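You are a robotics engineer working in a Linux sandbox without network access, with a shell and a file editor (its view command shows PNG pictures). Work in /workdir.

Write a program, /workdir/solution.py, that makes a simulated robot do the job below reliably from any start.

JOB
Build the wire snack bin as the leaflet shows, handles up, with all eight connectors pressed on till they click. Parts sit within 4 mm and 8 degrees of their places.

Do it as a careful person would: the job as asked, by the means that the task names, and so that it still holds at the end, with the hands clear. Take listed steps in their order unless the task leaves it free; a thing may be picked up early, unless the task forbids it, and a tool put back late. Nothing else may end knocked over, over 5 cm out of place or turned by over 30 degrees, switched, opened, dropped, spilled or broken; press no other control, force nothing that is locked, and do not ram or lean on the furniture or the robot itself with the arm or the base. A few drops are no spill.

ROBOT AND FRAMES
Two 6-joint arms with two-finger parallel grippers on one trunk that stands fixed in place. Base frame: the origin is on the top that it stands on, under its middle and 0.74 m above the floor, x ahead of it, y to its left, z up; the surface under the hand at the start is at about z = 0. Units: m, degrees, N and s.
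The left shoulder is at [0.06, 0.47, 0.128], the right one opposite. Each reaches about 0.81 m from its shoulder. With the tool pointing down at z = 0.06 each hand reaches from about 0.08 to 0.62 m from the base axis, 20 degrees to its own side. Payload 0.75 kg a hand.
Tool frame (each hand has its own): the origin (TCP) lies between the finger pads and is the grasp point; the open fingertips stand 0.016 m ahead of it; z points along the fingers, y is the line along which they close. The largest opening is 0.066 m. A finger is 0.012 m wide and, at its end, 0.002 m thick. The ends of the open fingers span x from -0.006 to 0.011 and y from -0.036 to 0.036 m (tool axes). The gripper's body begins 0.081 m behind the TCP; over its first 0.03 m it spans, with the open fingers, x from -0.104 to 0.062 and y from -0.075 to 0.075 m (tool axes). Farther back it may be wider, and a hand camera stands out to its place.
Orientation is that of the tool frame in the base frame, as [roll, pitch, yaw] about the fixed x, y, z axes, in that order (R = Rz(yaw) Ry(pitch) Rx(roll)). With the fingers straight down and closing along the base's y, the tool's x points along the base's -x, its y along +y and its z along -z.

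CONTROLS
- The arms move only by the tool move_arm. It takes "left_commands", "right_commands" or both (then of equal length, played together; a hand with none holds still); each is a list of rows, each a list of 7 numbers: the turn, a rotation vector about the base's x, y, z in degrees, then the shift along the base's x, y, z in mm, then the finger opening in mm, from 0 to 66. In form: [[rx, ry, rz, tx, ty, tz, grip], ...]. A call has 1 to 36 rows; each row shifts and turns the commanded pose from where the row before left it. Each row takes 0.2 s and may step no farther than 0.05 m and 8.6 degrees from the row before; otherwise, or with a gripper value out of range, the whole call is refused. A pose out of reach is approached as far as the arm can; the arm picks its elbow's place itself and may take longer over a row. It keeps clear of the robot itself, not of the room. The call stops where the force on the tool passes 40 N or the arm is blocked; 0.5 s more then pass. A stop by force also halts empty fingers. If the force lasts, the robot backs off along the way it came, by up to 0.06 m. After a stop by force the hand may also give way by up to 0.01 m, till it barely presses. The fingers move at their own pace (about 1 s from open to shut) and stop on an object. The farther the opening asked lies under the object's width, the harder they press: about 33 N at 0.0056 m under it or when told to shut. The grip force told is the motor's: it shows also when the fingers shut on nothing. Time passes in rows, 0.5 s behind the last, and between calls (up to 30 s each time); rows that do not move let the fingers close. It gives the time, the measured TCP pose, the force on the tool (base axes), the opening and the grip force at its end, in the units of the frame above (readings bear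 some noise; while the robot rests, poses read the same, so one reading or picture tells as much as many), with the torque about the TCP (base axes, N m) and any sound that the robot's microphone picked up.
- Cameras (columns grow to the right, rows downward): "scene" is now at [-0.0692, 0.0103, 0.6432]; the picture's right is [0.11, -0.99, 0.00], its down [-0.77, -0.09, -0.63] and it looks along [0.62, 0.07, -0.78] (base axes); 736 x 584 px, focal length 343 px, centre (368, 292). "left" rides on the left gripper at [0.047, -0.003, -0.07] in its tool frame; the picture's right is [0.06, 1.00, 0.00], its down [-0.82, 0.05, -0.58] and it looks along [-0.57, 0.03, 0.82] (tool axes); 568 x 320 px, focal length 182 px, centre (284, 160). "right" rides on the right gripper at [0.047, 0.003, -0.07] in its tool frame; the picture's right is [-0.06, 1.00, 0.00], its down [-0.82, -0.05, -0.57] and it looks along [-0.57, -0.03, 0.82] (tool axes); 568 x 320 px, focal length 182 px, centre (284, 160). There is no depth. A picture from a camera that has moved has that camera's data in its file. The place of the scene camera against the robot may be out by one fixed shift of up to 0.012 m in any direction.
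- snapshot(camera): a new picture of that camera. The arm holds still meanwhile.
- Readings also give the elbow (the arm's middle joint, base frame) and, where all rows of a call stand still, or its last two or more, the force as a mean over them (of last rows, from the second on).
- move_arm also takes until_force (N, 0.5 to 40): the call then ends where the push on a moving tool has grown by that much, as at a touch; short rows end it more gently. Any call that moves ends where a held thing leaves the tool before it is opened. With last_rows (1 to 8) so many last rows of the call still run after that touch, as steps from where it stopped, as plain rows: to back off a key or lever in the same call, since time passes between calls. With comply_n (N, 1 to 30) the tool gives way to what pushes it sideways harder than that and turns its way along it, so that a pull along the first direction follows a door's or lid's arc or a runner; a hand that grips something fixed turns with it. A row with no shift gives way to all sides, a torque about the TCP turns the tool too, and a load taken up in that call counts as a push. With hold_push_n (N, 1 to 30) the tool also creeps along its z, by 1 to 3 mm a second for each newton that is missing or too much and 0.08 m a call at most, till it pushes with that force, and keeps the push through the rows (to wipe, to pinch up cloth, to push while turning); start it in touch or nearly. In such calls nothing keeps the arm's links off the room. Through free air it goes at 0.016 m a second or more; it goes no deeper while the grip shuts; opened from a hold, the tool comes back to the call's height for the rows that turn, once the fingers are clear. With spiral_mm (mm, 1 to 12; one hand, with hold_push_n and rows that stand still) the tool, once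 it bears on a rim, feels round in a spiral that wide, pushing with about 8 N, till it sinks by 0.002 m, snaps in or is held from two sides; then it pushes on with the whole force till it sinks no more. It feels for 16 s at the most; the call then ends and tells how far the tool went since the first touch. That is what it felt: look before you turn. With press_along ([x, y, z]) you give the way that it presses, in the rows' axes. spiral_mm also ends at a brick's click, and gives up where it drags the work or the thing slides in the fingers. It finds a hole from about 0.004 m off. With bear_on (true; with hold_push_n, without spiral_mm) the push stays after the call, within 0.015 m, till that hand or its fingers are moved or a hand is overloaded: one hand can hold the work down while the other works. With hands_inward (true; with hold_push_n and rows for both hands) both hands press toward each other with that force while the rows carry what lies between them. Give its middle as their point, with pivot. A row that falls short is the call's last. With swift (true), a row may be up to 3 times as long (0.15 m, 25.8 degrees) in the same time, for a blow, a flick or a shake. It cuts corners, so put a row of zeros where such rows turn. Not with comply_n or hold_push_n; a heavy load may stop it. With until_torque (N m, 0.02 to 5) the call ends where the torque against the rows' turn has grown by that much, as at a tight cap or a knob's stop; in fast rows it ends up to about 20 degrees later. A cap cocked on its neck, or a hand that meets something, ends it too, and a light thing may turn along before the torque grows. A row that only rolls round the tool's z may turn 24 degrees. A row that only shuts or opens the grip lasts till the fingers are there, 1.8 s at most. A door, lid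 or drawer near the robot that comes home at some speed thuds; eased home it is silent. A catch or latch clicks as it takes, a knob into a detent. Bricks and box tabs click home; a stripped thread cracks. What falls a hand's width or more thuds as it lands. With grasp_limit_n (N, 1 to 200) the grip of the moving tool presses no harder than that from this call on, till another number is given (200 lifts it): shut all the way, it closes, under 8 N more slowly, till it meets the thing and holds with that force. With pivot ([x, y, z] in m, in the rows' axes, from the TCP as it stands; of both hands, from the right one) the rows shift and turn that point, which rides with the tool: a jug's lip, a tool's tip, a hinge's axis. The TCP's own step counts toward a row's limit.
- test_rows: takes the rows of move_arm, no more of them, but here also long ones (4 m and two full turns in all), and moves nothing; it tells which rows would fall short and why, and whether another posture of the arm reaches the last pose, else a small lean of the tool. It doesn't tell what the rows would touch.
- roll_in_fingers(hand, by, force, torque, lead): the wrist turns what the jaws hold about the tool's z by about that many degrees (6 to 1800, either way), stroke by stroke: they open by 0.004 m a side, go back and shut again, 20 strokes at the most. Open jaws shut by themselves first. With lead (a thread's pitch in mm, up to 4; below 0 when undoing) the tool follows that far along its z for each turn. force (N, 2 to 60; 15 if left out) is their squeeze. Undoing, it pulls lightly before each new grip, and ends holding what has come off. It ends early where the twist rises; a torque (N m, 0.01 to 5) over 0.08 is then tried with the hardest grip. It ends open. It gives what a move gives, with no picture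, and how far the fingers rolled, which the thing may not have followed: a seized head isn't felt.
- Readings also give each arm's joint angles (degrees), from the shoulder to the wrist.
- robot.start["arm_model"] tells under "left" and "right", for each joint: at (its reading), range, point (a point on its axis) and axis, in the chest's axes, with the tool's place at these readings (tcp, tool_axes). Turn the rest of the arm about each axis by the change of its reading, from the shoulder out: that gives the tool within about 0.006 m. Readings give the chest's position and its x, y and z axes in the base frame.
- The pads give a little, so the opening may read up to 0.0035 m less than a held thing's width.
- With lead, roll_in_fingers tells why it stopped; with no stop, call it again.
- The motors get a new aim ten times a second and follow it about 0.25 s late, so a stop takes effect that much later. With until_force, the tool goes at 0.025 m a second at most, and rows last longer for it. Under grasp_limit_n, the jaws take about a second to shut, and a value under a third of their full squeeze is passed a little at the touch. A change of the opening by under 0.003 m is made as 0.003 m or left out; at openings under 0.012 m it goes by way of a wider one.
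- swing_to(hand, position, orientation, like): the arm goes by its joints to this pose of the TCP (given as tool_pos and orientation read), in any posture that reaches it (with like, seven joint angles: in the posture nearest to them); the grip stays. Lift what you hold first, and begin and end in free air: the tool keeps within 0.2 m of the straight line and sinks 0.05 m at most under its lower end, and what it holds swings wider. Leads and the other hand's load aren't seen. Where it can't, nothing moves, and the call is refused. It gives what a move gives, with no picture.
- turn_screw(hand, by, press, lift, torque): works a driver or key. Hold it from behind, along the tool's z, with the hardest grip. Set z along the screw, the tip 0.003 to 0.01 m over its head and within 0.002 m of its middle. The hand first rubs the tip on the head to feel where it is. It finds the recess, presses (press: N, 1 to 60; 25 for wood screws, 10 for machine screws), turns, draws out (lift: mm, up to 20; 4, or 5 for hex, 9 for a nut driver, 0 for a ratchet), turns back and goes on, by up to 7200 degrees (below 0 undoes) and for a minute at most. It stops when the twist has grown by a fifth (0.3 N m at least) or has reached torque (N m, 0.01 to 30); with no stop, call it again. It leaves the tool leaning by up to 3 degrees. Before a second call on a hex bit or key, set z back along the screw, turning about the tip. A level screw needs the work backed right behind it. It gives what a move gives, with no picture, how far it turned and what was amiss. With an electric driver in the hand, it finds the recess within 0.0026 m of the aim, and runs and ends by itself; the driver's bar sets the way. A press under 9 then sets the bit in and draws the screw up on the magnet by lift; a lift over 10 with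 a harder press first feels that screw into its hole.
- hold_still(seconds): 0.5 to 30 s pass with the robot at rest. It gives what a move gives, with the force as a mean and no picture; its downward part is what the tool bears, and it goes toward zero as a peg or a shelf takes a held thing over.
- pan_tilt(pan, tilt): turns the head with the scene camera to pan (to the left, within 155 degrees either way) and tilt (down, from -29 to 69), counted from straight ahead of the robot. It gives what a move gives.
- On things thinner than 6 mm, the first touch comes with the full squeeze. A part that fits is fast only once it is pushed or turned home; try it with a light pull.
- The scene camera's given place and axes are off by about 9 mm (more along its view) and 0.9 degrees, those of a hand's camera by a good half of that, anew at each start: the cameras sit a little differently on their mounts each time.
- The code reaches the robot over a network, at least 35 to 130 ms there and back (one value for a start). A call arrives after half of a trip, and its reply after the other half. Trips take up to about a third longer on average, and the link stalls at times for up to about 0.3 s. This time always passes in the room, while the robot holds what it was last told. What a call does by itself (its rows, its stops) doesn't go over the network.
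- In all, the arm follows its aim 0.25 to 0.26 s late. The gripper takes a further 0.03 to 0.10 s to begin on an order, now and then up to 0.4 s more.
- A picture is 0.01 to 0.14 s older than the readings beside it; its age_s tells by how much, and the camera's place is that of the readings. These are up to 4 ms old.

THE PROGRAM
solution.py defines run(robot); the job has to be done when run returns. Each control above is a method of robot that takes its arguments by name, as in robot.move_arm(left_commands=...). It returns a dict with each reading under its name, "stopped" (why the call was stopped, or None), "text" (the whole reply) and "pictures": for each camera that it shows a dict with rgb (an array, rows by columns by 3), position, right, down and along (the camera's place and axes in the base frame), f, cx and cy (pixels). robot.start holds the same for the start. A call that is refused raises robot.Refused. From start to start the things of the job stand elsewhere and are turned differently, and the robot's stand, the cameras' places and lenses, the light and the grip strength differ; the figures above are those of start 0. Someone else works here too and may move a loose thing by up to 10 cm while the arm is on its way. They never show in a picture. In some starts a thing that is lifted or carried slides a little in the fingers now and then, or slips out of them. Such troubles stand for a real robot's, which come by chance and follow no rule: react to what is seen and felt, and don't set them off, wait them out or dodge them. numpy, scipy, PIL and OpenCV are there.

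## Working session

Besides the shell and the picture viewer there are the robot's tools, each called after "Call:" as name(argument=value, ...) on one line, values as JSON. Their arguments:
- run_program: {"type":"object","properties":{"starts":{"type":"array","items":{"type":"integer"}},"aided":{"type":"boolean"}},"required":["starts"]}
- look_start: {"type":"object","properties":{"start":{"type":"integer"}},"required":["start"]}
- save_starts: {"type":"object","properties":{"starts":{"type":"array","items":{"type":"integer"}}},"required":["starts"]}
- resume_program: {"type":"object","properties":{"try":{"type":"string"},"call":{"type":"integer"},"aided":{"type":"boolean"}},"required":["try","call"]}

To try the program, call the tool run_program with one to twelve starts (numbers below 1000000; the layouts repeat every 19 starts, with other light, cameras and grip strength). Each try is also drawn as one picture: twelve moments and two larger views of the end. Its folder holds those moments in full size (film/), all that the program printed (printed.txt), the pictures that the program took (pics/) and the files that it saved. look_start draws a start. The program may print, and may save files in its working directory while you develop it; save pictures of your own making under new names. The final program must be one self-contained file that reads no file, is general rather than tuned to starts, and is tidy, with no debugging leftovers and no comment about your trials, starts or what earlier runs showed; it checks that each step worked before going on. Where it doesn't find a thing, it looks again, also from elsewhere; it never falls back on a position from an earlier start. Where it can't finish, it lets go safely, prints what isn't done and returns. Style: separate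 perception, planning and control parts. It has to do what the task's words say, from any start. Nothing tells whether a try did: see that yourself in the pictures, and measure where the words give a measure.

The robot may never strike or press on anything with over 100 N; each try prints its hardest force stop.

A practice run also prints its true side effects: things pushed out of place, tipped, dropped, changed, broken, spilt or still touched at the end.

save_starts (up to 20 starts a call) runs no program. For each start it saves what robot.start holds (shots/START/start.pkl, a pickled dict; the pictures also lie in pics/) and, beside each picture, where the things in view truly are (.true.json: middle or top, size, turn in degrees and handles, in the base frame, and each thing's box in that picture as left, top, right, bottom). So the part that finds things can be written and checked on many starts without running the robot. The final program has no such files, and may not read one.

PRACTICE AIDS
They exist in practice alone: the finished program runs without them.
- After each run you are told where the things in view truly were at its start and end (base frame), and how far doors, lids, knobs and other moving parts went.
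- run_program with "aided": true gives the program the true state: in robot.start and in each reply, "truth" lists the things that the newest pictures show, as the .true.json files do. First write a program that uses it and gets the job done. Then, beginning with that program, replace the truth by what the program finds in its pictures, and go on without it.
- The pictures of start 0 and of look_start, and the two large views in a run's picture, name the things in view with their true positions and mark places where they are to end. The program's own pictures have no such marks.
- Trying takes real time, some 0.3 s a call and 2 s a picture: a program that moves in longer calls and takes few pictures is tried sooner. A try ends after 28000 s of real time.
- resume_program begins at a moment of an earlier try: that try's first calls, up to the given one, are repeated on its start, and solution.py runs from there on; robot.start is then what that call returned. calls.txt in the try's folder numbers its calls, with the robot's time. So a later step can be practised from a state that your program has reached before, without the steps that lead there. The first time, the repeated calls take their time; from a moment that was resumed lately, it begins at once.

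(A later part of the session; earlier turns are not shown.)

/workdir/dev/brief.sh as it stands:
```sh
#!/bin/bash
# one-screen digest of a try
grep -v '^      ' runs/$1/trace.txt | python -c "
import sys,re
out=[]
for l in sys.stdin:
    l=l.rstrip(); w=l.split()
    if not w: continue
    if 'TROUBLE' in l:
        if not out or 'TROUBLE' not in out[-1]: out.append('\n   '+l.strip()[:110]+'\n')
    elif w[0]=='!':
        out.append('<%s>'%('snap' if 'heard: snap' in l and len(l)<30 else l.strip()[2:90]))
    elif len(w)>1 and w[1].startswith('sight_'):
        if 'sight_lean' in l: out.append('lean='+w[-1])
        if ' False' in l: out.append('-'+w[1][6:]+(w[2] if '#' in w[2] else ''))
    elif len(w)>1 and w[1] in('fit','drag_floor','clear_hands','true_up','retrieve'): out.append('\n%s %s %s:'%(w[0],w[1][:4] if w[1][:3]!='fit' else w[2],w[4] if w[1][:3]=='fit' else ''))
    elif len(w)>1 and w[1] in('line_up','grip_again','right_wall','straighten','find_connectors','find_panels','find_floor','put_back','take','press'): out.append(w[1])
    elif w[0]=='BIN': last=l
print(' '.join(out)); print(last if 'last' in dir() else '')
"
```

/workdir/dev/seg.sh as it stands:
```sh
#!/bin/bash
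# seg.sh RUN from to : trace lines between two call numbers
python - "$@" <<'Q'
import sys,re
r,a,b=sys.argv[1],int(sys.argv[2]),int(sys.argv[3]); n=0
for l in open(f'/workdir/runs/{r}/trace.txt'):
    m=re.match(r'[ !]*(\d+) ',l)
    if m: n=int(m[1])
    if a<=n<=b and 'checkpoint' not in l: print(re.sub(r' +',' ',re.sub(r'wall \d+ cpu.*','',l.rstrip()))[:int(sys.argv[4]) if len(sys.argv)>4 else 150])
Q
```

Call:
run_program(starts=[83,87,88,92,93,94,95,96,97,98,99,105], aided=true)

```text
start 83: the program ran to its end; ended at 818 s after 517 calls; force stops 0; side effects: none; picture: runs/021_start83/film.png
truly, at the start (base frame, m): wire floor panel middle [0.51, 0.154, 0.008], turned -34.0 degrees; long wire panel middle [0.519, -0.2, 0.073], turned -175.0 degrees; short wire panel middle [0.515, -0.153, 0.062], turned -175.0 degrees; long wire panel middle [0.511, -0.104, 0.073], turned -175.0 degrees; short wire panel middle [0.507, -0.057, 0.062], turned -175.0 degrees; foot connector middle [0.606, 0.431, 0.022], turned -16.0 degrees; top connector middle [0.469, 0.419, 0.019], turned 4.0 degrees; foot connector middle [0.609, 0.518, 0.022], turned 159.0 degrees; top connector middle [0.348, 0.492, 0.015], turned 18.0 degrees; foot connector middle [0.543, 0.395, 0.022], turned 90.0 degrees; top connector middle [0.417, 0.519, 0.019], turned -45.0 degrees; foot connector middle [0.514, 0.503, 0.022], turned 106.0 degrees; top connector middle [0.324, 0.431, 0.015], turned 163.0 degrees; connector tray middle [0.51, 0.435, 0.006], turned 90.0 degrees; panel tray middle [0.513, -0.131, 0.011], turned 95.0 degrees
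truly, at the end (base frame, m): wire floor panel middle [0.434, 0.202, 0.008], turned 0.0 degrees; long wire panel middle [0.433, 0.277, 0.089], turned 0.0 degrees; short wire panel middle [0.323, 0.202, 0.078], turned 90.0 degrees; long wire panel middle [0.433, 0.128, 0.089], turned 0.0 degrees; short wire panel middle [0.543, 0.203, 0.078], turned -90.0 degrees; foot connector middle [0.544, 0.127, 0.024], turned -89.0 degrees; top connector middle [0.543, 0.129, 0.127], turned -89.0 degrees; foot connector middle [0.543, 0.277, 0.024], turned 89.0 degrees; top connector middle [0.323, 0.277, 0.127], turned 2.0 degrees; foot connector middle [0.323, 0.276, 0.024], turned -88.0 degrees; top connector middle [0.323, 0.128, 0.127], turned 91.0 degrees; foot connector middle [0.324, 0.126, 0.024], turned 180.0 degrees; top connector middle [0.543, 0.277, 0.127], turned 90.0 degrees; connector tray middle [0.51, 0.435, 0.006], turned 90.0 degrees
The bin is built.
calls 517 pics 94 wall 1209 cpu 50

start 87: the program ran to its end; ended at 822 s after 499 calls; force stops 0; side effects: none; picture: runs/021_start87/film.png
truly, at the start (base frame, m): wire floor panel middle [0.483, 0.139, 0.008], turned 10.0 degrees; long wire panel middle [0.504, -0.268, 0.073], turned -167.0 degrees; short wire panel middle [0.493, -0.222, 0.062], turned -167.0 degrees; long wire panel middle [0.482, -0.174, 0.073], turned -167.0 degrees; short wire panel middle [0.471, -0.128, 0.062], turned -167.0 degrees; foot connector middle [0.563, 0.355, 0.022], turned 54.0 degrees; top connector middle [0.479, 0.353, 0.019], turned 90.0 degrees; foot connector middle [0.331, 0.343, 0.018], turned 129.0 degrees; top connector middle [0.326, 0.464, 0.015], turned -119.0 degrees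; foot connector middle [0.626, 0.437, 0.022], turned -150.0 degrees; top connector middle [0.41, 0.403, 0.019], turned 171.0 degrees; foot connector middle [0.478, 0.405, 0.022], turned -173.0 degrees; top connector middle [0.416, 0.468, 0.019], turned 173.0 degrees; panel tray middle [0.488, -0.2, 0.011], turned 103.0 degrees; wire bin leaflet middle [0.187, 0.038, 0.133], turned 96.0 degrees; connector tray middle [0.513, 0.393, 0.006], turned 90.0 degrees
truly, at the end (base frame, m): wire floor panel middle [0.425, 0.162, 0.008], turned 5.0 degrees; long wire panel middle [0.418, 0.237, 0.089], turned 5.0 degrees; short wire panel middle [0.315, 0.153, 0.078], turned -85.0 degrees; long wire panel middle [0.431, 0.088, 0.089], turned 5.0 degrees; short wire panel middle [0.534, 0.172, 0.078], turned -85.0 degrees; foot connector middle [0.309, 0.227, 0.024], turned -85.0 degrees; top connector middle [0.322, 0.079, 0.127], turned 97.0 degrees; foot connector middle [0.528, 0.246, 0.024], turned -87.0 degrees; top connector middle [0.527, 0.247, 0.127], turned 96.0 degrees; foot connector middle [0.322, 0.078, 0.024], turned 5.0 degrees; top connector middle [0.541, 0.098, 0.127], turned -175.0 degrees; foot connector middle [0.541, 0.097, 0.024], turned -85.0 degrees; top connector middle [0.308, 0.227, 0.127], turned 96.0 degrees; connector tray middle [0.514, 0.393, 0.006], turned 90.0 degrees; panel tray middle [0.488, -0.2, 0.011], turned 103.0 degrees
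The bin is built.
calls 499 pics 94 wall 1202 cpu 49

start 88: the program ran to its end; ended at 868 s after 543 calls; force stops 0; side effects: none; picture: runs/021_start88/film.png
truly, at the start (base frame, m): wire floor panel middle [0.531, 0.077, 0.008], turned -104.0 degrees; long wire panel middle [0.548, -0.297, 0.073], turned -179.0 degrees; short wire panel middle [0.547, -0.25, 0.062], turned -179.0 degrees; long wire panel middle [0.546, -0.201, 0.073], turned -179.0 degrees; short wire panel middle [0.545, -0.154, 0.062], turned -179.0 degrees; foot connector middle [0.611, 0.358, 0.022], turned 57.0 degrees; top connector middle [0.438, 0.355, 0.019], turned 28.0 degrees; foot connector middle [0.61, 0.425, 0.022], turned 90.0 degrees; top connector middle [0.54, 0.459, 0.019], turned 24.0 degrees; foot connector middle [0.54, 0.388, 0.022], turned -119.0 degrees; top connector middle [0.333, 0.427, 0.015], turned 100.0 degrees; foot connector middle [0.322, 0.359, 0.018], turned 130.0 degrees; top connector middle [0.448, 0.442, 0.019], turned -38.0 degrees; wire bin leaflet middle [0.203, 0.075, 0.133], turned 92.0 degrees; connector tray middle [0.51, 0.385, 0.006], turned 90.0 degrees; panel tray middle [0.546, -0.228, 0.011], turned 91.0 degrees
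truly, at the end (base frame, m): wire floor panel middle [0.448, 0.151, 0.008], turned -174.0 degrees; long wire panel middle [0.455, 0.076, 0.089], turned -174.0 degrees; short wire panel middle [0.557, 0.162, 0.078], turned -84.0 degrees; long wire panel middle [0.44, 0.225, 0.089], turned -174.0 degrees; short wire panel middle [0.338, 0.14, 0.078], turned -84.0 degrees; foot connector middle [0.564, 0.087, 0.024], turned -174.0 degrees; top connector middle [0.346, 0.066, 0.127], turned -174.0 degrees; foot connector middle [0.331, 0.215, 0.024], turned 5.0 degrees; top connector middle [0.331, 0.214, 0.127], turned 95.0 degrees; foot connector middle [0.345, 0.066, 0.024], turned 96.0 degrees; top connector middle [0.55, 0.236, 0.127], turned -82.0 degrees; foot connector middle [0.55, 0.236, 0.024], turned 5.0 degrees; top connector middle [0.565, 0.087, 0.127], turned -175.0 degrees; connector tray middle [0.51, 0.385, 0.006], turned 90.0 degrees; panel tray middle [0.546, -0.228, 0.011], turned 91.0 degrees
Setback: no grips suit the short panel
The bin is built.
calls 543 pics 109 wall 1213 cpu 61

start 92: the program ran to its end; ended at 798 s after 503 calls; force stops 0; side effects: none; picture: runs/021_start92/film.png
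truly, at the start (base frame, m): wire floor panel middle [0.485, 0.128, 0.008], turned -158.0 degrees; long wire panel middle [0.473, -0.25, 0.073], turned 175.0 degrees; short wire panel middle [0.477, -0.203, 0.062], turned 175.0 degrees; long wire panel middle [0.482, -0.155, 0.073], turned 175.0 degrees; short wire panel middle [0.486, -0.107, 0.062], turned 175.0 degrees; foot connector middle [0.496, 0.397, 0.022], turned 76.0 degrees; top connector middle [0.324, 0.383, 0.015], turned 144.0 degrees; foot connector middle [0.622, 0.463, 0.022], turned 89.0 degrees; top connector middle [0.326, 0.464, 0.015], turned 5.0 degrees; foot connector middle [0.553, 0.385, 0.022], turned 89.0 degrees; top connector middle [0.419, 0.388, 0.019], turned 89.0 degrees; foot connector middle [0.624, 0.384, 0.022], turned 84.0 degrees; top connector middle [0.454, 0.494, 0.019], turned 45.0 degrees; wire bin leaflet middle [0.18, 0.097, 0.133], turned 86.0 degrees; connector tray middle [0.521, 0.426, 0.006], turned 89.0 degrees; panel tray middle [0.479, -0.181, 0.011], turned 85.0 degrees
truly, at the end (base frame, m): wire floor panel middle [0.445, 0.201, 0.008], turned -178.0 degrees; long wire panel middle [0.442, 0.276, 0.089], turned 2.0 degrees; short wire panel middle [0.336, 0.197, 0.078], turned -88.0 degrees; long wire panel middle [0.448, 0.126, 0.089], turned 3.0 degrees; short wire panel middle [0.555, 0.206, 0.078], turned -87.0 degrees; foot connector middle [0.558, 0.131, 0.024], turned 91.0 degrees; top connector middle [0.552, 0.28, 0.127], turned -177.0 degrees; foot connector middle [0.552, 0.28, 0.024], turned 1.0 degrees; top connector middle [0.332, 0.271, 0.127], turned -87.0 degrees; foot connector middle [0.332, 0.271, 0.024], turned -88.0 degrees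; top connector middle [0.338, 0.121, 0.127], turned 2.0 degrees; foot connector middle [0.339, 0.122, 0.024], turned -89.0 degrees; top connector middle [0.558, 0.131, 0.127], turned 93.0 degrees; connector tray middle [0.521, 0.426, 0.006], turned 89.0 degrees; panel tray middle [0.479, -0.181, 0.011], turned 85.0 degrees
The bin is built.
calls 503 pics 96 wall 1153 cpu 48

start 93: the program ran to its end; ended at 1145 s after 769 calls; force stops 0; side effects: none; picture: runs/021_start93/film.png
truly, at the start (base frame, m): wire floor panel middle [0.489, 0.073, 0.008], turned 65.0 degrees; long wire panel middle [0.51, -0.298, 0.073], turned 170.0 degrees; short wire panel middle [0.518, -0.251, 0.062], turned 170.0 degrees; long wire panel middle [0.527, -0.203, 0.073], turned 170.0 degrees; short wire panel middle [0.535, -0.156, 0.062], turned 170.0 degrees; foot connector middle [0.617, 0.38, 0.022], turned 89.0 degrees; top connector middle [0.483, 0.383, 0.019], turned 89.0 degrees; foot connector middle [0.632, 0.478, 0.022], turned 145.0 degrees; top connector middle [0.493, 0.499, 0.019], turned 8.0 degrees; foot connector middle [0.55, 0.381, 0.022], turned 89.0 degrees; top connector middle [0.34, 0.44, 0.015], turned 146.0 degrees; foot connector middle [0.552, 0.461, 0.022], turned 89.0 degrees; top connector middle [0.414, 0.422, 0.019], turned 93.0 degrees; wire bin leaflet middle [0.195, 0.023, 0.133], turned 85.0 degrees; connector tray middle [0.518, 0.422, 0.006], turned 89.0 degrees; panel tray middle [0.522, -0.229, 0.011], turned 80.0 degrees
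truly, at the end (base frame, m): wire floor panel middle [0.418, 0.179, 0.008], turned 81.0 degrees; long wire panel middle [0.343, 0.192, 0.089], turned -99.0 degrees; short wire panel middle [0.434, 0.288, 0.078], turned -9.0 degrees; long wire panel middle [0.491, 0.168, 0.089], turned -99.0 degrees; short wire panel middle [0.4, 0.071, 0.078], turned -9.0 degrees; foot connector middle [0.361, 0.3, 0.024], turned 82.0 degrees; top connector middle [0.508, 0.277, 0.127], turned 82.0 degrees; foot connector middle [0.509, 0.276, 0.024], turned 81.0 degrees; top connector middle [0.325, 0.083, 0.127], turned 171.0 degrees; foot connector middle [0.326, 0.082, 0.024], turned -9.0 degrees; top connector middle [0.36, 0.3, 0.127], turned 174.0 degrees; foot connector middle [0.474, 0.059, 0.024], turned -9.0 degrees; top connector middle [0.473, 0.059, 0.127], turned -99.0 degrees; connector tray middle [0.518, 0.422, 0.006], turned 89.0 degrees; panel tray middle [0.522, -0.229, 0.011], turned 80.0 degrees
Setback: the top connector does not go into its seat
Setback: the grip missed the top connector
Setback: the grip missed the top connector
Setback: the grip missed the top connector
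Setback: the grip missed the top connector
Setback: the grip missed the top connector
Setback: the grip missed the top connector
The bin is built.
calls 769 pics 184 wall 1528 cpu 87

start 94: the program ran to its end; ended at 790 s after 514 calls; force stops 0; side effects: none; picture: runs/021_start94/film.png
truly, at the start (base frame, m): wire floor panel middle [0.523, 0.146, 0.008], turned 9.0 degrees; long wire panel middle [0.509, -0.26, 0.073], turned -167.0 degrees; short wire panel middle [0.499, -0.214, 0.062], turned -167.0 degrees; long wire panel middle [0.488, -0.167, 0.073], turned -167.0 degrees; short wire panel middle [0.478, -0.12, 0.062], turned -167.0 degrees; foot connector middle [0.61, 0.345, 0.022], turned 90.0 degrees; top connector middle [0.408, 0.354, 0.019], turned 88.0 degrees; foot connector middle [0.61, 0.425, 0.022], turned 90.0 degrees; top connector middle [0.341, 0.349, 0.015], turned 150.0 degrees; foot connector middle [0.486, 0.34, 0.022], turned -162.0 degrees; top connector middle [0.403, 0.45, 0.019], turned -19.0 degrees; foot connector middle [0.547, 0.4, 0.022], turned -24.0 degrees; top connector middle [0.33, 0.422, 0.015], turned -45.0 degrees; wire bin leaflet middle [0.178, 0.118, 0.133], turned 85.0 degrees; panel tray middle [0.494, -0.193, 0.011], turned 103.0 degrees; connector tray middle [0.51, 0.385, 0.006], turned 90.0 degrees
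truly, at the end (base frame, m): wire floor panel middle [0.425, 0.177, 0.008], turned 3.0 degrees; long wire panel middle [0.422, 0.252, 0.089], turned 3.0 degrees; short wire panel middle [0.315, 0.172, 0.078], turned 92.0 degrees; long wire panel middle [0.429, 0.103, 0.089], turned 3.0 degrees; short wire panel middle [0.535, 0.182, 0.078], turned -87.0 degrees; foot connector middle [0.532, 0.257, 0.024], turned 92.0 degrees; top connector middle [0.539, 0.108, 0.127], turned 93.0 degrees; foot connector middle [0.312, 0.247, 0.024], turned -89.0 degrees; top connector middle [0.312, 0.247, 0.127], turned 94.0 degrees; foot connector middle [0.539, 0.107, 0.024], turned 92.0 degrees; top connector middle [0.319, 0.098, 0.127], turned 94.0 degrees; foot connector middle [0.319, 0.097, 0.024], turned -87.0 degrees; top connector middle [0.532, 0.257, 0.127], turned -88.0 degrees; connector tray middle [0.51, 0.385, 0.006], turned 90.0 degrees; panel tray middle [0.494, -0.193, 0.011], turned 103.0 degrees
The bin is built.
calls 514 pics 94 wall 1211 cpu 49

start 95: the program ran to its end; ended at 748 s after 483 calls; force stops 0; side effects: none; picture: runs/021_start95/film.png
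truly, at the start (base frame, m): wire floor panel middle [0.518, 0.068, 0.008], turned -168.0 degrees; long wire panel middle [0.519, -0.265, 0.073], turned 173.0 degrees; short wire panel middle [0.525, -0.217, 0.062], turned 173.0 degrees; long wire panel middle [0.53, -0.169, 0.073], turned 173.0 degrees; short wire panel middle [0.536, -0.122, 0.062], turned 173.0 degrees; foot connector middle [0.619, 0.372, 0.022], turned 92.0 degrees; top connector middle [0.323, 0.387, 0.015], turned -87.0 degrees; foot connector middle [0.615, 0.452, 0.022], turned 92.0 degrees; top connector middle [0.485, 0.43, 0.019], turned 70.0 degrees; foot connector middle [0.474, 0.362, 0.022], turned -59.0 degrees; top connector middle [0.334, 0.455, 0.015], turned 159.0 degrees; foot connector middle [0.546, 0.404, 0.022], turned 14.0 degrees; top connector middle [0.481, 0.473, 0.019], turned -105.0 degrees; wire bin leaflet middle [0.187, 0.121, 0.133], turned 94.0 degrees; connector tray middle [0.517, 0.408, 0.006], turned 92.0 degrees; panel tray middle [0.527, -0.196, 0.011], turned 83.0 degrees
truly, at the end (base frame, m): wire floor panel middle [0.425, 0.176, 0.008], turned -178.0 degrees; long wire panel middle [0.427, 0.101, 0.089], turned 2.0 degrees; short wire panel middle [0.315, 0.173, 0.078], turned 92.0 degrees; long wire panel middle [0.422, 0.251, 0.089], turned 2.0 degrees; short wire panel middle [0.535, 0.18, 0.078], turned -88.0 degrees; foot connector middle [0.538, 0.105, 0.024], turned 92.0 degrees; top connector middle [0.312, 0.247, 0.127], turned 1.0 degrees; foot connector middle [0.312, 0.247, 0.024], turned -86.0 degrees; top connector middle [0.317, 0.097, 0.127], turned 2.0 degrees; foot connector middle [0.318, 0.097, 0.024], turned -90.0 degrees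; top connector middle [0.532, 0.255, 0.127], turned 3.0 degrees; foot connector middle [0.532, 0.255, 0.024], turned 2.0 degrees; top connector middle [0.537, 0.105, 0.127], turned -178.0 degrees; connector tray middle [0.517, 0.408, 0.006], turned 92.0 degrees
The bin is built.
calls 483 pics 91 wall 1114 cpu 48

start 96: the program ran to its end; ended at 839 s after 513 calls; force stops 0; side effects: none; picture: runs/021_start96/film.png
truly, at the start (base frame, m): wire floor panel middle [0.505, 0.113, 0.008], turned 126.0 degrees; long wire panel middle [0.486, -0.285, 0.073], turned 173.0 degrees; short wire panel middle [0.492, -0.238, 0.062], turned 173.0 degrees; long wire panel middle [0.498, -0.19, 0.073], turned 173.0 degrees; short wire panel middle [0.504, -0.142, 0.062], turned 173.0 degrees; foot connector middle [0.623, 0.412, 0.022], turned 108.0 degrees; top connector middle [0.322, 0.375, 0.015], turned 3.0 degrees; foot connector middle [0.614, 0.479, 0.022], turned -125.0 degrees; top connector middle [0.494, 0.486, 0.019], turned -48.0 degrees; foot connector middle [0.557, 0.386, 0.022], turned 93.0 degrees; top connector middle [0.337, 0.457, 0.015], turned -149.0 degrees; foot connector middle [0.554, 0.466, 0.022], turned 93.0 degrees; top connector middle [0.42, 0.459, 0.019], turned 93.0 degrees; connector tray middle [0.523, 0.424, 0.006], turned 93.0 degrees; wire bin leaflet middle [0.191, 0.087, 0.133], turned 87.0 degrees; panel tray middle [0.495, -0.216, 0.011], turned 83.0 degrees
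truly, at the end (base frame, m): wire floor panel middle [0.409, 0.165, 0.008], turned 92.0 degrees; long wire panel middle [0.484, 0.167, 0.089], turned -88.0 degrees; short wire panel middle [0.406, 0.275, 0.078], turned 2.0 degrees; long wire panel middle [0.335, 0.163, 0.089], turned -88.0 degrees; short wire panel middle [0.412, 0.055, 0.078], turned 2.0 degrees; foot connector middle [0.481, 0.277, 0.024], turned 90.0 degrees; top connector middle [0.331, 0.273, 0.127], turned 91.0 degrees; foot connector middle [0.338, 0.053, 0.024], turned 91.0 degrees; top connector middle [0.338, 0.053, 0.127], turned -88.0 degrees; foot connector middle [0.488, 0.057, 0.024], turned 1.0 degrees; top connector middle [0.48, 0.277, 0.127], turned -178.0 degrees; foot connector middle [0.331, 0.273, 0.024], turned -179.0 degrees; top connector middle [0.488, 0.057, 0.127], turned -179.0 degrees; connector tray middle [0.523, 0.424, 0.006], turned 93.0 degrees; panel tray middle [0.495, -0.216, 0.011], turned 83.0 degrees
The bin is built.
calls 513 pics 97 wall 1250 cpu 50

start 97: the program ran to its end; ended at 959 s after 566 calls; force stops 0; side effects: none; picture: runs/021_start97/film.png
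truly, at the start (base frame, m): wire floor panel middle [0.483, 0.066, 0.008], turned 174.0 degrees; long wire panel middle [0.476, -0.3, 0.073], turned 161.0 degrees; short wire panel middle [0.491, -0.255, 0.062], turned 161.0 degrees; long wire panel middle [0.506, -0.209, 0.073], turned 161.0 degrees; short wire panel middle [0.521, -0.164, 0.062], turned 161.0 degrees; foot connector middle [0.602, 0.451, 0.022], turned -53.0 degrees; top connector middle [0.485, 0.367, 0.019], turned 135.0 degrees; foot connector middle [0.56, 0.357, 0.022], turned -2.0 degrees; top connector middle [0.49, 0.467, 0.019], turned -84.0 degrees; foot connector middle [0.329, 0.371, 0.018], turned -67.0 degrees; top connector middle [0.409, 0.345, 0.019], turned 90.0 degrees; foot connector middle [0.543, 0.425, 0.022], turned 90.0 degrees; top connector middle [0.324, 0.443, 0.015], turned 53.0 degrees; wire bin leaflet middle [0.194, 0.048, 0.133], turned 91.0 degrees; connector tray middle [0.51, 0.385, 0.006], turned 90.0 degrees; panel tray middle [0.498, -0.234, 0.011], turned 71.0 degrees
truly, at the end (base frame, m): wire floor panel middle [0.404, 0.132, 0.008], turned 97.0 degrees; long wire panel middle [0.33, 0.123, 0.089], turned -83.0 degrees; short wire panel middle [0.416, 0.023, 0.078], turned 7.0 degrees; long wire panel middle [0.478, 0.142, 0.089], turned -83.0 degrees; short wire panel middle [0.391, 0.241, 0.078], turned 7.0 degrees; foot connector middle [0.316, 0.233, 0.024], turned 97.0 degrees; top connector middle [0.491, 0.033, 0.127], turned -171.0 degrees; foot connector middle [0.491, 0.032, 0.024], turned -173.0 degrees; top connector middle [0.317, 0.232, 0.127], turned -84.0 degrees; foot connector middle [0.465, 0.25, 0.024], turned 96.0 degrees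; top connector middle [0.342, 0.014, 0.127], turned 7.0 degrees; foot connector middle [0.342, 0.014, 0.024], turned 96.0 degrees; top connector middle [0.465, 0.251, 0.127], turned -83.0 degrees; connector tray middle [0.51, 0.385, 0.006], turned 90.0 degrees; panel tray middle [0.498, -0.234, 0.011], turned 71.0 degrees
Not done: a top connector did not click
calls 566 pics 113 wall 1575 cpu 59

start 98: the program ran to its end; ended at 853 s after 517 calls; force stops 0; side effects: none; picture: runs/021_start98/film.png
truly, at the start (base frame, m): wire floor panel middle [0.534, 0.12, 0.008], turned -8.0 degrees; long wire panel middle [0.522, -0.233, 0.073], turned 165.0 degrees; short wire panel middle [0.534, -0.187, 0.062], turned 165.0 degrees; long wire panel middle [0.547, -0.14, 0.073], turned 165.0 degrees; short wire panel middle [0.559, -0.094, 0.062], turned 165.0 degrees; foot connector middle [0.596, 0.393, 0.022], turned -113.0 degrees; top connector middle [0.526, 0.395, 0.019], turned 90.0 degrees; foot connector middle [0.655, 0.495, 0.022], turned 125.0 degrees; top connector middle [0.377, 0.487, 0.015], turned 83.0 degrees; foot connector middle [0.392, 0.403, 0.018], turned -79.0 degrees; top connector middle [0.459, 0.395, 0.019], turned 90.0 degrees; foot connector middle [0.474, 0.486, 0.022], turned -135.0 degrees; top connector middle [0.535, 0.446, 0.019], turned -3.0 degrees; wire bin leaflet middle [0.232, 0.025, 0.133], turned 85.0 degrees; connector tray middle [0.56, 0.435, 0.006], turned 90.0 degrees; panel tray middle [0.54, -0.166, 0.011], turned 75.0 degrees
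truly, at the end (base frame, m): wire floor panel middle [0.523, 0.168, 0.008], turned 27.0 degrees; long wire panel middle [0.488, 0.234, 0.089], turned -153.0 degrees; short wire panel middle [0.62, 0.219, 0.078], turned -63.0 degrees; long wire panel middle [0.557, 0.101, 0.089], turned -153.0 degrees; short wire panel middle [0.425, 0.117, 0.078], turned -63.0 degrees; foot connector middle [0.586, 0.285, 0.024], turned 118.0 degrees; top connector middle [0.654, 0.152, 0.127], turned 117.0 degrees; foot connector middle [0.655, 0.152, 0.024], turned 28.0 degrees; top connector middle [0.586, 0.285, 0.127], turned -151.0 degrees; foot connector middle [0.391, 0.184, 0.024], turned 29.0 degrees; top connector middle [0.459, 0.051, 0.127], turned 119.0 degrees; foot connector middle [0.46, 0.05, 0.024], turned -151.0 degrees; top connector middle [0.39, 0.184, 0.127], turned 26.0 degrees; connector tray middle [0.56, 0.435, 0.006], turned 90.0 degrees
Setback: no grip suits the top connector
The bin is built.
calls 517 pics 100 wall 1274 cpu 50

start 99: the program ran to its end; ended at 991 s after 644 calls; force stops 0; side effects: none; picture: runs/021_start99/film.png
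truly, at the start (base frame, m): wire floor panel middle [0.55, 0.002, 0.008], turned -105.0 degrees; long wire panel middle [0.561, -0.368, 0.073], turned -173.0 degrees; short wire panel middle [0.555, -0.321, 0.062], turned -173.0 degrees; long wire panel middle [0.55, -0.273, 0.073], turned -173.0 degrees; short wire panel middle [0.544, -0.226, 0.062], turned -173.0 degrees; foot connector middle [0.597, 0.302, 0.022], turned -99.0 degrees; top connector middle [0.377, 0.344, 0.015], turned 92.0 degrees; foot connector middle [0.672, 0.364, 0.022], turned 38.0 degrees; top connector middle [0.528, 0.369, 0.019], turned 76.0 degrees; foot connector middle [0.531, 0.269, 0.022], turned -178.0 degrees; top connector middle [0.471, 0.251, 0.019], turned 90.0 degrees; foot connector middle [0.616, 0.368, 0.022], turned -179.0 degrees; top connector middle [0.46, 0.359, 0.019], turned 81.0 degrees; wire bin leaflet middle [0.258, -0.069, 0.133], turned 92.0 degrees; connector tray middle [0.572, 0.292, 0.006], turned 90.0 degrees; panel tray middle [0.553, -0.299, 0.011], turned 97.0 degrees
truly, at the end (base frame, m): wire floor panel middle [0.529, 0.012, 0.008], turned 40.0 degrees; long wire panel middle [0.48, 0.069, 0.089], turned 40.0 degrees; short wire panel middle [0.444, -0.059, 0.078], turned 130.0 degrees; long wire panel middle [0.577, -0.046, 0.089], turned 40.0 degrees; short wire panel middle [0.613, 0.083, 0.078], turned 130.0 degrees; foot connector middle [0.661, 0.025, 0.024], turned 39.0 degrees; top connector middle [0.661, 0.025, 0.127], turned 39.0 degrees; foot connector middle [0.565, 0.14, 0.024], turned 129.0 degrees; top connector middle [0.565, 0.14, 0.127], turned 40.0 degrees; foot connector middle [0.492, -0.116, 0.024], turned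 -51.0 degrees; top connector middle [0.492, -0.116, 0.127], turned -139.0 degrees; foot connector middle [0.396, -0.001, 0.024], turned -51.0 degrees; top connector middle [0.396, -0.001, 0.127], turned -50.0 degrees; panel tray middle [0.553, -0.299, 0.011], turned 97.0 degrees; connector tray middle [0.572, 0.292, 0.006], turned 90.0 degrees
Setback: the floor panel is not to be seen
The bin is built.
calls 644 pics 137 wall 1487 cpu 74

start 105: the program ran to its end; ended at 946 s after 643 calls; force stops 0; side effects: none; picture: runs/021_start105/film.png
truly, at the start (base frame, m): wire floor panel middle [0.608, -0.029, 0.008], turned 96.0 degrees; long wire panel middle [0.515, -0.396, 0.073], turned 156.0 degrees; short wire panel middle [0.534, -0.352, 0.062], turned 156.0 degrees; long wire panel middle [0.553, -0.308, 0.073], turned 156.0 degrees; short wire panel middle [0.572, -0.264, 0.062], turned 156.0 degrees; foot connector middle [0.39, 0.287, 0.018], turned -71.0 degrees; top connector middle [0.527, 0.277, 0.019], turned -74.0 degrees; foot connector middle [0.656, 0.359, 0.022], turned -4.0 degrees; top connector middle [0.519, 0.372, 0.019], turned 87.0 degrees; foot connector middle [0.633, 0.269, 0.022], turned 2.0 degrees; top connector middle [0.578, 0.369, 0.019], turned -153.0 degrees; foot connector middle [0.375, 0.388, 0.018], turned -166.0 degrees; top connector middle [0.468, 0.339, 0.019], turned 88.0 degrees; panel tray middle [0.543, -0.332, 0.011], turned 66.0 degrees
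truly, at the end (base frame, m): wire floor panel middle [0.474, 0.03, 0.008], turned 87.0 degrees; long wire panel middle [0.548, 0.027, 0.089], turned -93.0 degrees; short wire panel middle [0.468, -0.08, 0.078], turned -3.0 degrees; long wire panel middle [0.399, 0.033, 0.089], turned -93.0 degrees; short wire panel middle [0.479, 0.14, 0.078], turned -3.0 degrees; foot connector middle [0.554, 0.136, 0.024], turned -3.0 degrees; top connector middle [0.394, -0.076, 0.127], turned 87.0 degrees; foot connector middle [0.544, -0.083, 0.024], turned -3.0 degrees; top connector middle [0.543, -0.083, 0.127], turned 177.0 degrees; foot connector middle [0.394, -0.076, 0.024], turned -93.0 degrees; top connector middle [0.553, 0.137, 0.127], turned 178.0 degrees; foot connector middle [0.405, 0.144, 0.024], turned 86.0 degrees; top connector middle [0.405, 0.143, 0.127], turned -3.0 degrees; panel tray middle [0.543, -0.332, 0.011], turned 66.0 degrees; connector tray middle [0.567, 0.295, 0.006], turned 88.0 degrees
The bin is built.
calls 643 pics 131 wall 1402 cpu 69
```

```bash
cd /workdir; dev/brief.sh 021_start97 | tail -9; echo; dev/brief.sh 021_start93 | tail -42 | cut -c1-200
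```

```text
255 short 1: take take line_up straighten 
302 short 3: take take line_up straighten 
348 top 1: take line_up press grip_again take press -floorright#85 grip_again take press -floorright#90 grip_again take press -floorright#95 
457 top 2: take line_up -floorleft#101 press <snap> 
490 top 3: take line_up -floorleft#105 press <snap> 
522 top 0: take line_up -floorleft#109 press <snap> 
557 true : -floorright#111 lean=-1.2 lean=-1.3 
564 clea :
   BIN [-0.3 -3.1 -1.8] f[-110 -75 24 y0 t0] f[-110 75 24 y-1 t0] f[110 -75 24 y-1 t0] f[110 75 24 y0 t0] l[-1 75 89 y0 t0] l[1 -74 89 y0 t0] s[-109 0 78 y0 t0] s[110 -0 78 y0 t0] t[-109 -74 127 y-1 t0] t[-111 75 127 y0 t2] t[109 75 127 y2 t0] t[110 -75 127 y0 t0]

82 foot 1: take line_up press <snap> 
107 foot 3: take line_up press <snap> 
134 foot 2: take line_up -floorleft#35 press <snap> 
158 long 0: take take line_up straighten 
202 long 2: take take line_up straighten 
249 short 1: take take line_up straighten 
296 short 3: take take line_up straighten 
339 top 0: take line_up -floorleft#75 press <snap> 
374 top 1: take line_up line_up -wall -wall line_up line_up 
   TROUBLE in bring_in the top connector does not go into its seat
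 
451 clea : put_back find_floor find_connectors -floorright#94 -seated 
486 top 1: grip_again -floorleft#101 take 
   TROUBLE in take the grip missed the top connector
 
495 clea : find_floor find_connectors -floorright#107 
511 top 1: grip_again -floorleft#111 take 
   TROUBLE in take the grip missed the top connector
 
519 clea : find_floor find_connectors -floorright#117 
535 top 1: grip_again -floorleft#121 take 
   TROUBLE in take the grip missed the top connector
 
543 clea : find_floor find_connectors -floorright#127 
559 top 1: grip_again -floorleft#131 take 
   TROUBLE in take the grip missed the top connector
 
567 clea : find_floor find_connectors -floorright#137 
583 top 1: grip_again -floorleft#141 take 
   TROUBLE in take the grip missed the top connector
 
591 clea : find_floor find_connectors -floorright#147 
607 top 1: grip_again -floorleft#151 take 
   TROUBLE in take the grip missed the top connector
 
615 clea : find_floor find_connectors -floorright#157 -seated -seated -seated 
640 top 1: take line_up -floorleft#169 -wall line_up -floorleft#172 press <snap> 
690 top 2: take line_up -floorleft#176 press <snap> 
726 top 3: take line_up press <snap> 
760 true : lean=1.0 lean=-1.4 
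767 clea :
   BIN [ 0.3 -5.2  3.9] f[-110 -75 24 y0 t0] f[-111 75 24 y0 t0] f[110 -75 24 y0 t0] f[110 75 24 y1 t0] l[1 -74 89 y0 t0] l[1 76 89 y0 t1] s[-110 0 78 y0 t0] s[110 1 78 y0 t0] t[-110 -74 127 y0 t0] t[
```

```bash
cd /workdir; dev/seg.sh 021_start97 360 415 140
```

```text
 361 sight_floor scene#78 True [-0.02 -0.03 0.07] cost 164 n 10
 361 sight_floor right#77 True [ 0. -0.02 -0.04] cost 166 n 10
 361 sight_floor left#79 True [-0.01 -0.04 0.1 ] cost 167 n 10
 361 sight_held_connector left#79 True [ 0.57 0.65 2.03 0.26 -0.22 -1.25]
 361 sight_wall True [-0.12 0.56 1.07 -0.09 -0.41 -0.03]
 361 sight_wall True [ 0. -0.01 -0.08 0.2 -0.04 -0.6 ]
361 lower left 
 entry [-0.22 0.82]
 362 [ 0.03 -0.23 -0.16 -1.09 0.61 34.78] F [ 5.7 -2.2 0.9] w 34.6 (-0 1 z34 t1 y0)
 363 [-0.04 -0.37 0.06 -0.65 1.09 32.85] F [ 4.9 -1.8 1.4] w 34.6 (1 1 z32 t1 y2)
 364 [-0.12 -0.53 0.07 -0.12 1.51 28.37] F [ 5.1 -1.9 2. ] w 34.6 (1 2 z27 t1 y2)
364 sink left 
 365 [-0.48 -0.62 0.15 0.09 1.05 23.36] F [ 5.6 -1.7 0.8] w 34.6 (1 1 z22 t1 y2)
 366 [-0.48 -0.7 0.21 -0.02 1.21 19.55] F [ 5.1 -1.7 1.1] w 34.6 (1 1 z19 t1 y2)
 367 [-0.54 -0.84 0.07 0.18 1.12 16.97] F [ 4.3 -2.3 1.4] w 34.6 (1 1 z16 t1 y2)
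 368 [-0.66 -0.64 0.19 -0.87 0.8 13.95] F [ 5.2 -2.4 0.6] w 34.6 (-0 1 z13 t1 y2)
 369 [-0.72 -0.85 0.44 -0.63 0.91 9.75] F [ 5.5 -1.6 0.3] w 34.6 (-0 1 z9 t1 y2)
 370 [-0.75 -1.01 0.58 -0.3 0.94 7.37] F [ 4.3 -1.4 2.1] w 34.6 (1 1 z6 t2 y2)
 371 [-0.92 -1.45 0.52 -0.17 0.93 7.03] F [ 4.7 -0.5 5.9] w 34.6 (1 1 z6 t2 y2)
 372 [-1.38 -2.4 0.21 -0.34 1.06 6.89] F [ 6. -1.3 9.2] w 34.6 (1 2 z6 t3 y2)
372 press
 373 [-1.22 -2.07 0.32 -1.68 2.22 1.19] F [ 3.9 -0.1 10.4] w 34.6 (-1 3 z0 t3 y2)
 374 [-1.57 -2.15 0.33 -1.52 1.6 0.84] F [ 3.4 0.6 21.2] w 34.6 (-1 2 z0 t2 y2)
 375 [-1.59 -2.19 0.24 -1.57 1.56 0.5 ] F [ 3.2 1.6 20.8] w 34.6 (-1 2 z0 t2 y0)
 376 [-1.63 -2.35 -0.1 -1.58 1.85 0.06] F [-0.7 1.1 13.7] w 34.6 (-1 3 z0 t2 y0)
 377 [-1.73 -2.33 0.03 -1.04 1.88 -0.47] F [ 0.9 1.1 23.1] w 34.6 (-0 3 z0 t3 y0)
 378 [-1.66 -2.38 -0.23 -0.38 1.49 -1.19] F [ 2.1 -0.4 25.5] w 34.6 (1 2 z0 t3 y0)
 379 [-1.6 -2.22 -0.29 -0.51 1.19 -2.67] F [ 2. -0.6 24.1] w 34.6 (1 3 z0 t3 y-1)
 380 [-1.52 -2.14 -0.03 0.29 2.06 -4.75] F [ 2.9 0.6 26.9] w 34.6 (2 4 z0 t4 y0)
 381 [-1.61 -2.67 0.23 0.88 2.12 -5.55] F [ 4.2 0. 26.7] w 34.6 (2 4 z0 t4 y0)
 382 [-1.81 -2.68 0.34 1.07 1.56 -5.41] F [ 1.4 -0.7 5.8] w 34.6 (3 4 z0 t5 y0)
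382 let_go left 
 383 [-2.04 -2.73 0.45 1.08 1.01 -4.98] F [ 0.6 0.4 -0.1] w 47.7 (1 2 z0 t4 y0)
 384 [-2.02 -2.6 0.17 3.99 11.26 34.59] F [-0.4 -0.8 -1.4] w 47.7 (1 2 z0 t4 y0)
384 find_in_seat top connector 1 
 387 sight_floor scene#81 True [-0.01 -0.09 -0.16] cost 170 n 11
 387 sight_floor right#80 True [-0.03 0.07 -0.27] cost 172 n 11
 387 sight_floor left#82 True [ 0.03 -0.05 0.18] cost 173 n 11
 387 sight_seated True [-2.5 -1.31 -0.02 -2.18 -0.64 0.41]
387 fit_connector top connector 1 
387 grip_again 
388 take_fitted 
 391 sight_floor scene#83 True [-0. -0.01 0. ] cost 175 n 11
 391 sight_floor left#84 True [-0. -0.1 -0.01] cost 177 n 11
391 take left 
396 press
406 let_go left 
408 find_in_seat top connector 1 
 411 sight_floor scene#86 True [-0.03 -0.05 -0.15] cost 176 n 12
 411 sight_floor right#85 False [0. 0. 0.] cost 176 n 12
 411 sight_floor left#87 True [ 0.03 -0.2 0.03] cost 177 n 12
 411 sight_seated True [-2.3 -2. 0. -2.74 -0.86 -0.2 ]
411 fit_connector top connector 1 
411 grip_again 
411 take_fitted 
 414 sight_floor scene#88 True [-0.01 0.05 -0.03] cost 178 n 12
 414 sight_floor left#89 True [ 0. -0.05 0. ] cost 179 n 12
414 take left 
```

```bash
cd /workdir; dev/seg.sh 021_start93 383 420 140; echo ...; dev/seg.sh 021_start93 478 495 140;  echo ...; dev/seg.sh 021_start93 648 686 140
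```

```text
 388 sight_floor scene#78 True [-0.27 0.63 0.14] cost 107 n 11
 388 sight_floor right#77 True [ 0.01 0.01 -0.07] cost 108 n 11
 388 sight_floor left#79 True [-0.03 0.01 -0.15] cost 109 n 11
 388 sight_held_connector left#79 True [-0.24 0.24 0.06 0.46 -0.21 0.43]
 388 sight_wall True [ 0.38 0.5 -0.38 -0.63 0.85 0.38]
 388 sight_wall True [-0.37 -0.06 0.17 2.1 -3.18 -3.41]
388 lower left 
 entry [1.54 2.65]
 389 [ 0.06 -0.47 0.39 1.94 1.25 33.69] F [ 3.7 -5.4 0.9] w 34.8 (1 2 z34 t1 y2)
 390 [-0.1 0.04 0.33 1.07 2.74 32.71] F [ 4. -5.8 1.6] w 34.8 (0 4 z33 t0 y2)
 391 [-0.16 0.01 0.01 1.22 2.21 28.17] F [ 3.2 -5.8 0.7] w 34.8 (0 3 z29 t0 y0)
391 sink left 
 392 [-0.16 0.09 -0.12 1.07 2.43 24. ] F [ 3.3 -4.8 0.4] w 34.8 (0 4 z24 t0 y0)
 393 [-0.41 -0.05 -0.13 1.42 2.47 22.6 ] F [ 3.4 -4.8 2.7] w 34.8 (0 4 z23 t0 y0)
 394 [-0.97 -0.38 -0.06 1.35 2.61 22.78] F [ 2.7 -5.8 5.6] w 34.8 (0 4 z23 t1 y0)
 395 [-1.27 -0.55 0.06 1.56 2.52 22.6 ] F [ 1.5 -3. 6.4] w 34.8 (0 4 z23 t1 y0)
 396 [-1.25 -0.54 -0.34 1.73 2.42 22.52] F [ 0.9 -4.2 6.6] w 34.8 (1 4 z23 t1 y0)
 397 [-1.36 -0.59 -0.38 1.58 2.63 22.68] F [ 1.6 -6.5 7.4] w 34.8 (1 4 z23 t1 y0)
 398 [-1.27 -0.41 -0.65 0.98 2.82 22.55] F [-0.2 -0.2 3.4] w 34.8 (0 4 z23 t1 y0)
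 399 [-1.22 -0.47 -0.66 1.18 2.94 22.55] F [ 1.8 -4.6 5.3] w 34.8 (0 4 z23 t1 y0)
 400 [-1.49 -0.75 -0.78 1.73 3. 22.62] F [ 2. -4.2 11.6] w 34.8 (1 5 z23 t1 y0)
 401 [-1.52 -0.87 -0.81 1.96 3.11 22.81] F [-0.5 2.6 1.7] w 34.8 (1 5 z23 t2 y0)
401 lift left 
 402 [-1.44 -0.7 -0.92 1.66 3.1 33.43] F [-3.9 4.3 -2.1] w 34.8 (1 5 z34 t1 y0)
402 line_up 1 
 407 sight_floor scene#81 True [0.04 0.02 0.16] cost 112 n 12
 407 sight_floor right#80 True [ 0.03 -0.07 0.09] cost 117 n 12
 407 sight_floor left#82 True [-0.04 0.03 0.06] cost 118 n 12
 407 sight_held_connector left#82 True [ 0.02 0.07 0.13 0.06 0.01 -0.26]
 407 sight_wall False [0. 0. 0. 0. 0. 0.]
 407 sight_wall False [0. 0. 0. 0. 0. 0.]
407 lower left 
 entry [1.54 2.65]
 408 [ 0.08 0.02 -0.24 0.13 3.25 35.47] F [ 2.7 -6.2 1.6] w 34.8 (0 5 z36 t0 y0)
 409 [-0.38 -0.2 0.13 2.04 2.82 30.31] F [ 2.2 -5.7 1.3] w 34.8 (1 4 z31 t0 y2)
 410 [-0.42 -0.25 0.2 2.03 3.19 27.8 ] F [ 1.7 -3. -0.3] w 34.8 (1 5 z28 t0 y2)
410 sink left 
 411 [-0.37 -0.21 0.07 1.77 3.38 24.57] F [ 3.2 -4.6 1.2] w 34.8 (1 5 z25 t0 y2)
 412 [-0.62 -0.35 -0.08 1.85 3.35 22.95] F [ 2.7 -4.2 2.5] w 34.8 (1 5 z23 t1 y0)
 413 [-0.81 -0.68 -0.27 2.13 2.94 22.9 ] F [ 2.8 -3.5 6.2] w 34.8 (1 5 z23 t1 y0)
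 414 [-0.92 -0.75 -0.36 1.83 3.14 22.77] F [ 2.9 -4.1 5.9] w 34.8 (1 5 z23 t1 y0)
 415 [-0.95 -0.78 -0.38 1.2 2.89 22.69] F [ 1.3 -2.6 3.1] w 34.8 (0 5 z23 t1 y0)
 416 [-0.95 -0.76 -0.49 1.08 2.81 22.71] F [ 2.1 -2.1 3.2] w 34.8 (0 4 z23 t1 y0)
 417 [-0.95 -0.75 -0.5 0.91 2.72 22.71] F [ 1.3 -2.4 4. ] w 34.8 (0 4 z23 t1 y0)
 418 [-1.29 -0.94 -0.64 0.87 2.65 22.83] F [ 2.4 -3.4 8.2] w 34.8 (0 4 z23 t1 y0)
 419 [-1.29 -1.04 -0.76 1.31 2.62 22.89] F [ 0.5 -1.7 3. ] w 34.8 (0 4 z23 t2 y0)
419 lift left 
 420 [-1.16 -1. -0.73 1.01 2.75 33.26] F [-1.8 4. -1.9] w 34.8 (0 5 z33 t1 y0)
420 line_up 1 
...
 479 sight_connectors None
479 find_in_seat top connector 1 
 482 sight_floor scene#95 True [ 0. -0.07 -0.01] cost 128 n 15
 482 sight_floor right#94 False [0. 0. 0.] cost 128 n 15
 482 sight_floor left#96 True [0.01 0.03 0.01] cost 132 n 15
 482 sight_seated False [0. 0. 0. 0. 0. 0.]
 486 sight_floor scene#98 True [ 0. -0.05 -0. ] cost 133 n 15
 486 sight_floor right#97 True [-0. -0.02 -0. ] cost 133 n 15
 486 sight_floor left#99 True [ 0. -0.07 0. ] cost 138 n 15
 486 sight_seated True [-0.66 -2.85 -0.02 0.72 4.49 5.01]
486 fit top connector 1 
486 fit_connector top connector 1 
486 grip_again 
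487 take_fitted 
 490 sight_floor scene#100 True [ 0. -0.01 -0.01] cost 138 n 15
 490 sight_floor left#101 False [0. 0. 0.] cost 138 n 15
490 take left 
 TROUBLE in take the grip missed the top connector
 TROUBLE in take_fitted the grip missed the top connector
 TROUBLE in grip_again the grip missed the top connector
 TROUBLE in fit_connector the grip missed the top connector
 TROUBLE in fit the grip missed the top connector
 BIN [ 0.3 -5.1 4.5] f[-110 -75 24 y-0 t0] f[-110 75 24 y-0 t0] f[110 -75 24 y1 t0] f[110 75 24 y2 t0] l[-1 -74 89 y-0 t0] l[1 74 89 y-0 t1]
495 clear_hands 
495 let_go left 
...
648 bring_in 1 
648 line_up 1 
 654 sight_floor scene#168 True [ 0.01 -0.01 0.01] cost 188 n 21
 654 sight_floor right#167 True [-0.01 -0.12 0.01] cost 214 n 21
 654 sight_floor left#169 False [0. 0. 0.] cost 214 n 21
 654 sight_held_connector left#169 True [ 0.74 1.05 1.33 1.01 -0.19 -0.54]
 654 sight_wall True [-0.04 0.63 0.79 -0.56 0.25 0.24]
 654 sight_wall False [0. 0. 0. 0. 0. 0.]
654 lower left 
 entry [1.19 3.35]
 655 [-0.18 0.01 -0.45 0.88 1.49 34.14] F [-0.9 -0.1 0.2] w 34.8 (0 3 z34 t1 y0)
 656 [ 0.51 0.37 0.23 0.78 3.42 29.3 ] F [ 0.1 0.6 -0.5] w 34.8 (0 5 z29 t2 y2)
 657 [ 0.64 0.35 0.69 0.36 4.41 26.48] F [ 0.5 -2.3 1.4] w 34.8 (-1 6 z27 t2 y2)
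657 sink left 
 658 [ 0.67 0.27 0.44 0.81 4.19 24.62] F [ 0.2 -1.6 1. ] w 34.8 (0 5 z25 t2 y2)
 659 [ 0.35 0.15 0.15 1.64 2.96 22.94] F [ 0.2 -1.4 2.5] w 34.8 (1 4 z23 t2 y2)
 660 [ 0.05 -0.25 0.15 2.22 2.78 22.81] F [ 0.3 -3.3 12.7] w 34.8 (1 4 z23 t1 y0)
 661 [-0.09 -0.29 -0.06 2.11 2.77 22.84] F [ 0.9 -4.2 3.8] w 34.8 (1 4 z23 t1 y0)
661 lift left 
 662 [-0.44 -0.45 -0.41 2.57 2.87 38.84] F [ 0.8 0.3 -1.6] w 34.8 (2 4 z39 t1 y0)
662 line_up 1 
 667 sight_floor scene#171 True [0.13 0.08 0.11] cost 215 n 22
 667 sight_floor right#170 True [-0.07 -0.16 -0.12] cost 220 n 22
 667 sight_floor left#172 False [0. 0. 0.] cost 220 n 22
 667 sight_held_connector left#172 True [-0.22 0.15 -0.41 -0.06 0.06 0.33]
 667 sight_wall True [ 0.33 -1.74 0.38 -0.03 -0.2 1.7 ]
 667 sight_wall True [ 0.56 -0.2 0.47 1.22 -0.33 -0.95]
667 lower left 
 entry [2.01 1.17]
 668 [-0.04 0.13 -0.11 0.49 0.43 35.08] F [ 2. -4.5 0.3] w 34.8 (0 2 z35 t1 y0)
 669 [-0.05 -0.12 0.26 2.16 1.62 31.72] F [ 1.6 -6.1 2.1] w 34.8 (1 3 z32 t1 y0)
 670 [-0.23 -0.24 0.19 2.9 1.13 29.71] F [ 1.9 -4.2 1.2] w 34.8 (2 2 z30 t1 y0)
670 sink left 
 671 [ 0.03 -0.11 -0.13 1.88 1.74 24.96] F [ 1.5 -5.2 0.9] w 34.8 (1 3 z26 t1 y0)
 672 [-0.13 -0.23 -0.05 1.9 1.47 22.05] F [ 2.7 -5.2 0.6] w 34.8 (1 3 z22 t1 y0)
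 673 [-0.55 -0.42 -0.42 0.62 0.74 18.2 ] F [ 2.2 -6.5 1.6] w 34.8 (0 2 z19 t1 y0)
 674 [-0.72 -0.49 -0.62 0.87 0. 16.69] F [ 1.5 -5.5 1.9] w 34.8 (0 1 z17 t1 y0)
 675 [-0.64 -0.45 -0.79 0.57 0.43 12.63] F [ 2. -6.7 1.8] w 34.8 (-1 2 z13 t1 y0)
 676 [-0.7 -0.58 -0.71 0.6 0.57 10.43] F [ 1.3 -5.2 0.7] w 34.8 (-1 2 z11 t1 y0)
 677 [-0.86 -0.74 -0.39 0.14 0.41 7. ] F [ 1.5 -5.5 2.6] w 34.8 (-1 2 z7 t1 y0)
 678 [-0.81 -0.79 -0.58 -0.05 0.99 1.75] F [ 1.2 -6.6 2.2] w 34.8 (0 2 z2 t2 y0)
678 press
 679 [-0.96 -0.85 -0.63 0.17 0.53 0.47] F [ 0.5 -1.2 13.8] w 34.8 (-1 2 z1 t2 y0)
 680 [-0.93 -0.86 -0.68 -0.17 0.36 0.45] F [ 0.1 -1.3 16. ] w 34.8 (-1 2 z1 t2 y0)
 ! 681 heard: snap
 681 [-0.89 -0.84 -0.71 -1.12 0.23 -0.45] F [ 0.5 -2.9 20.3] w 34.8 (-1 1 z0 t1 y0)
 682 [-0.95 -0.96 -0.71 -1.04 0.24 -0.33] F [ 0.5 -2.3 21.6] w 34.8 (-1 1 z0 t1 y0)
 683 [-1.01 -0.99 -0.74 -0.97 -0.04 -0.41] F [-0.1 -2.6 5. ] w 34.8 (-1 1 z0 t1 y0)
683 square 
 684 [-1.03 -1.01 -0.68 -0.96 -0.09 -0.44] F [-0.9 -1.8 5.1] w 34.8 (-1 1 z0 t1 y0)
 685 [-1.26 -0.97 -0.83 -0.23 -0.28 -0.44] F [-1.2 -2.3 8.6] w 34.8 (-2 1 z0 t1 y0)
 686 [-1.28 -0.99 -0.8 -0.12 -0.3 -0.38] F [-2.1 -3.1 5.7] w 34.8 (-2 1 z0 t1 y0)
```

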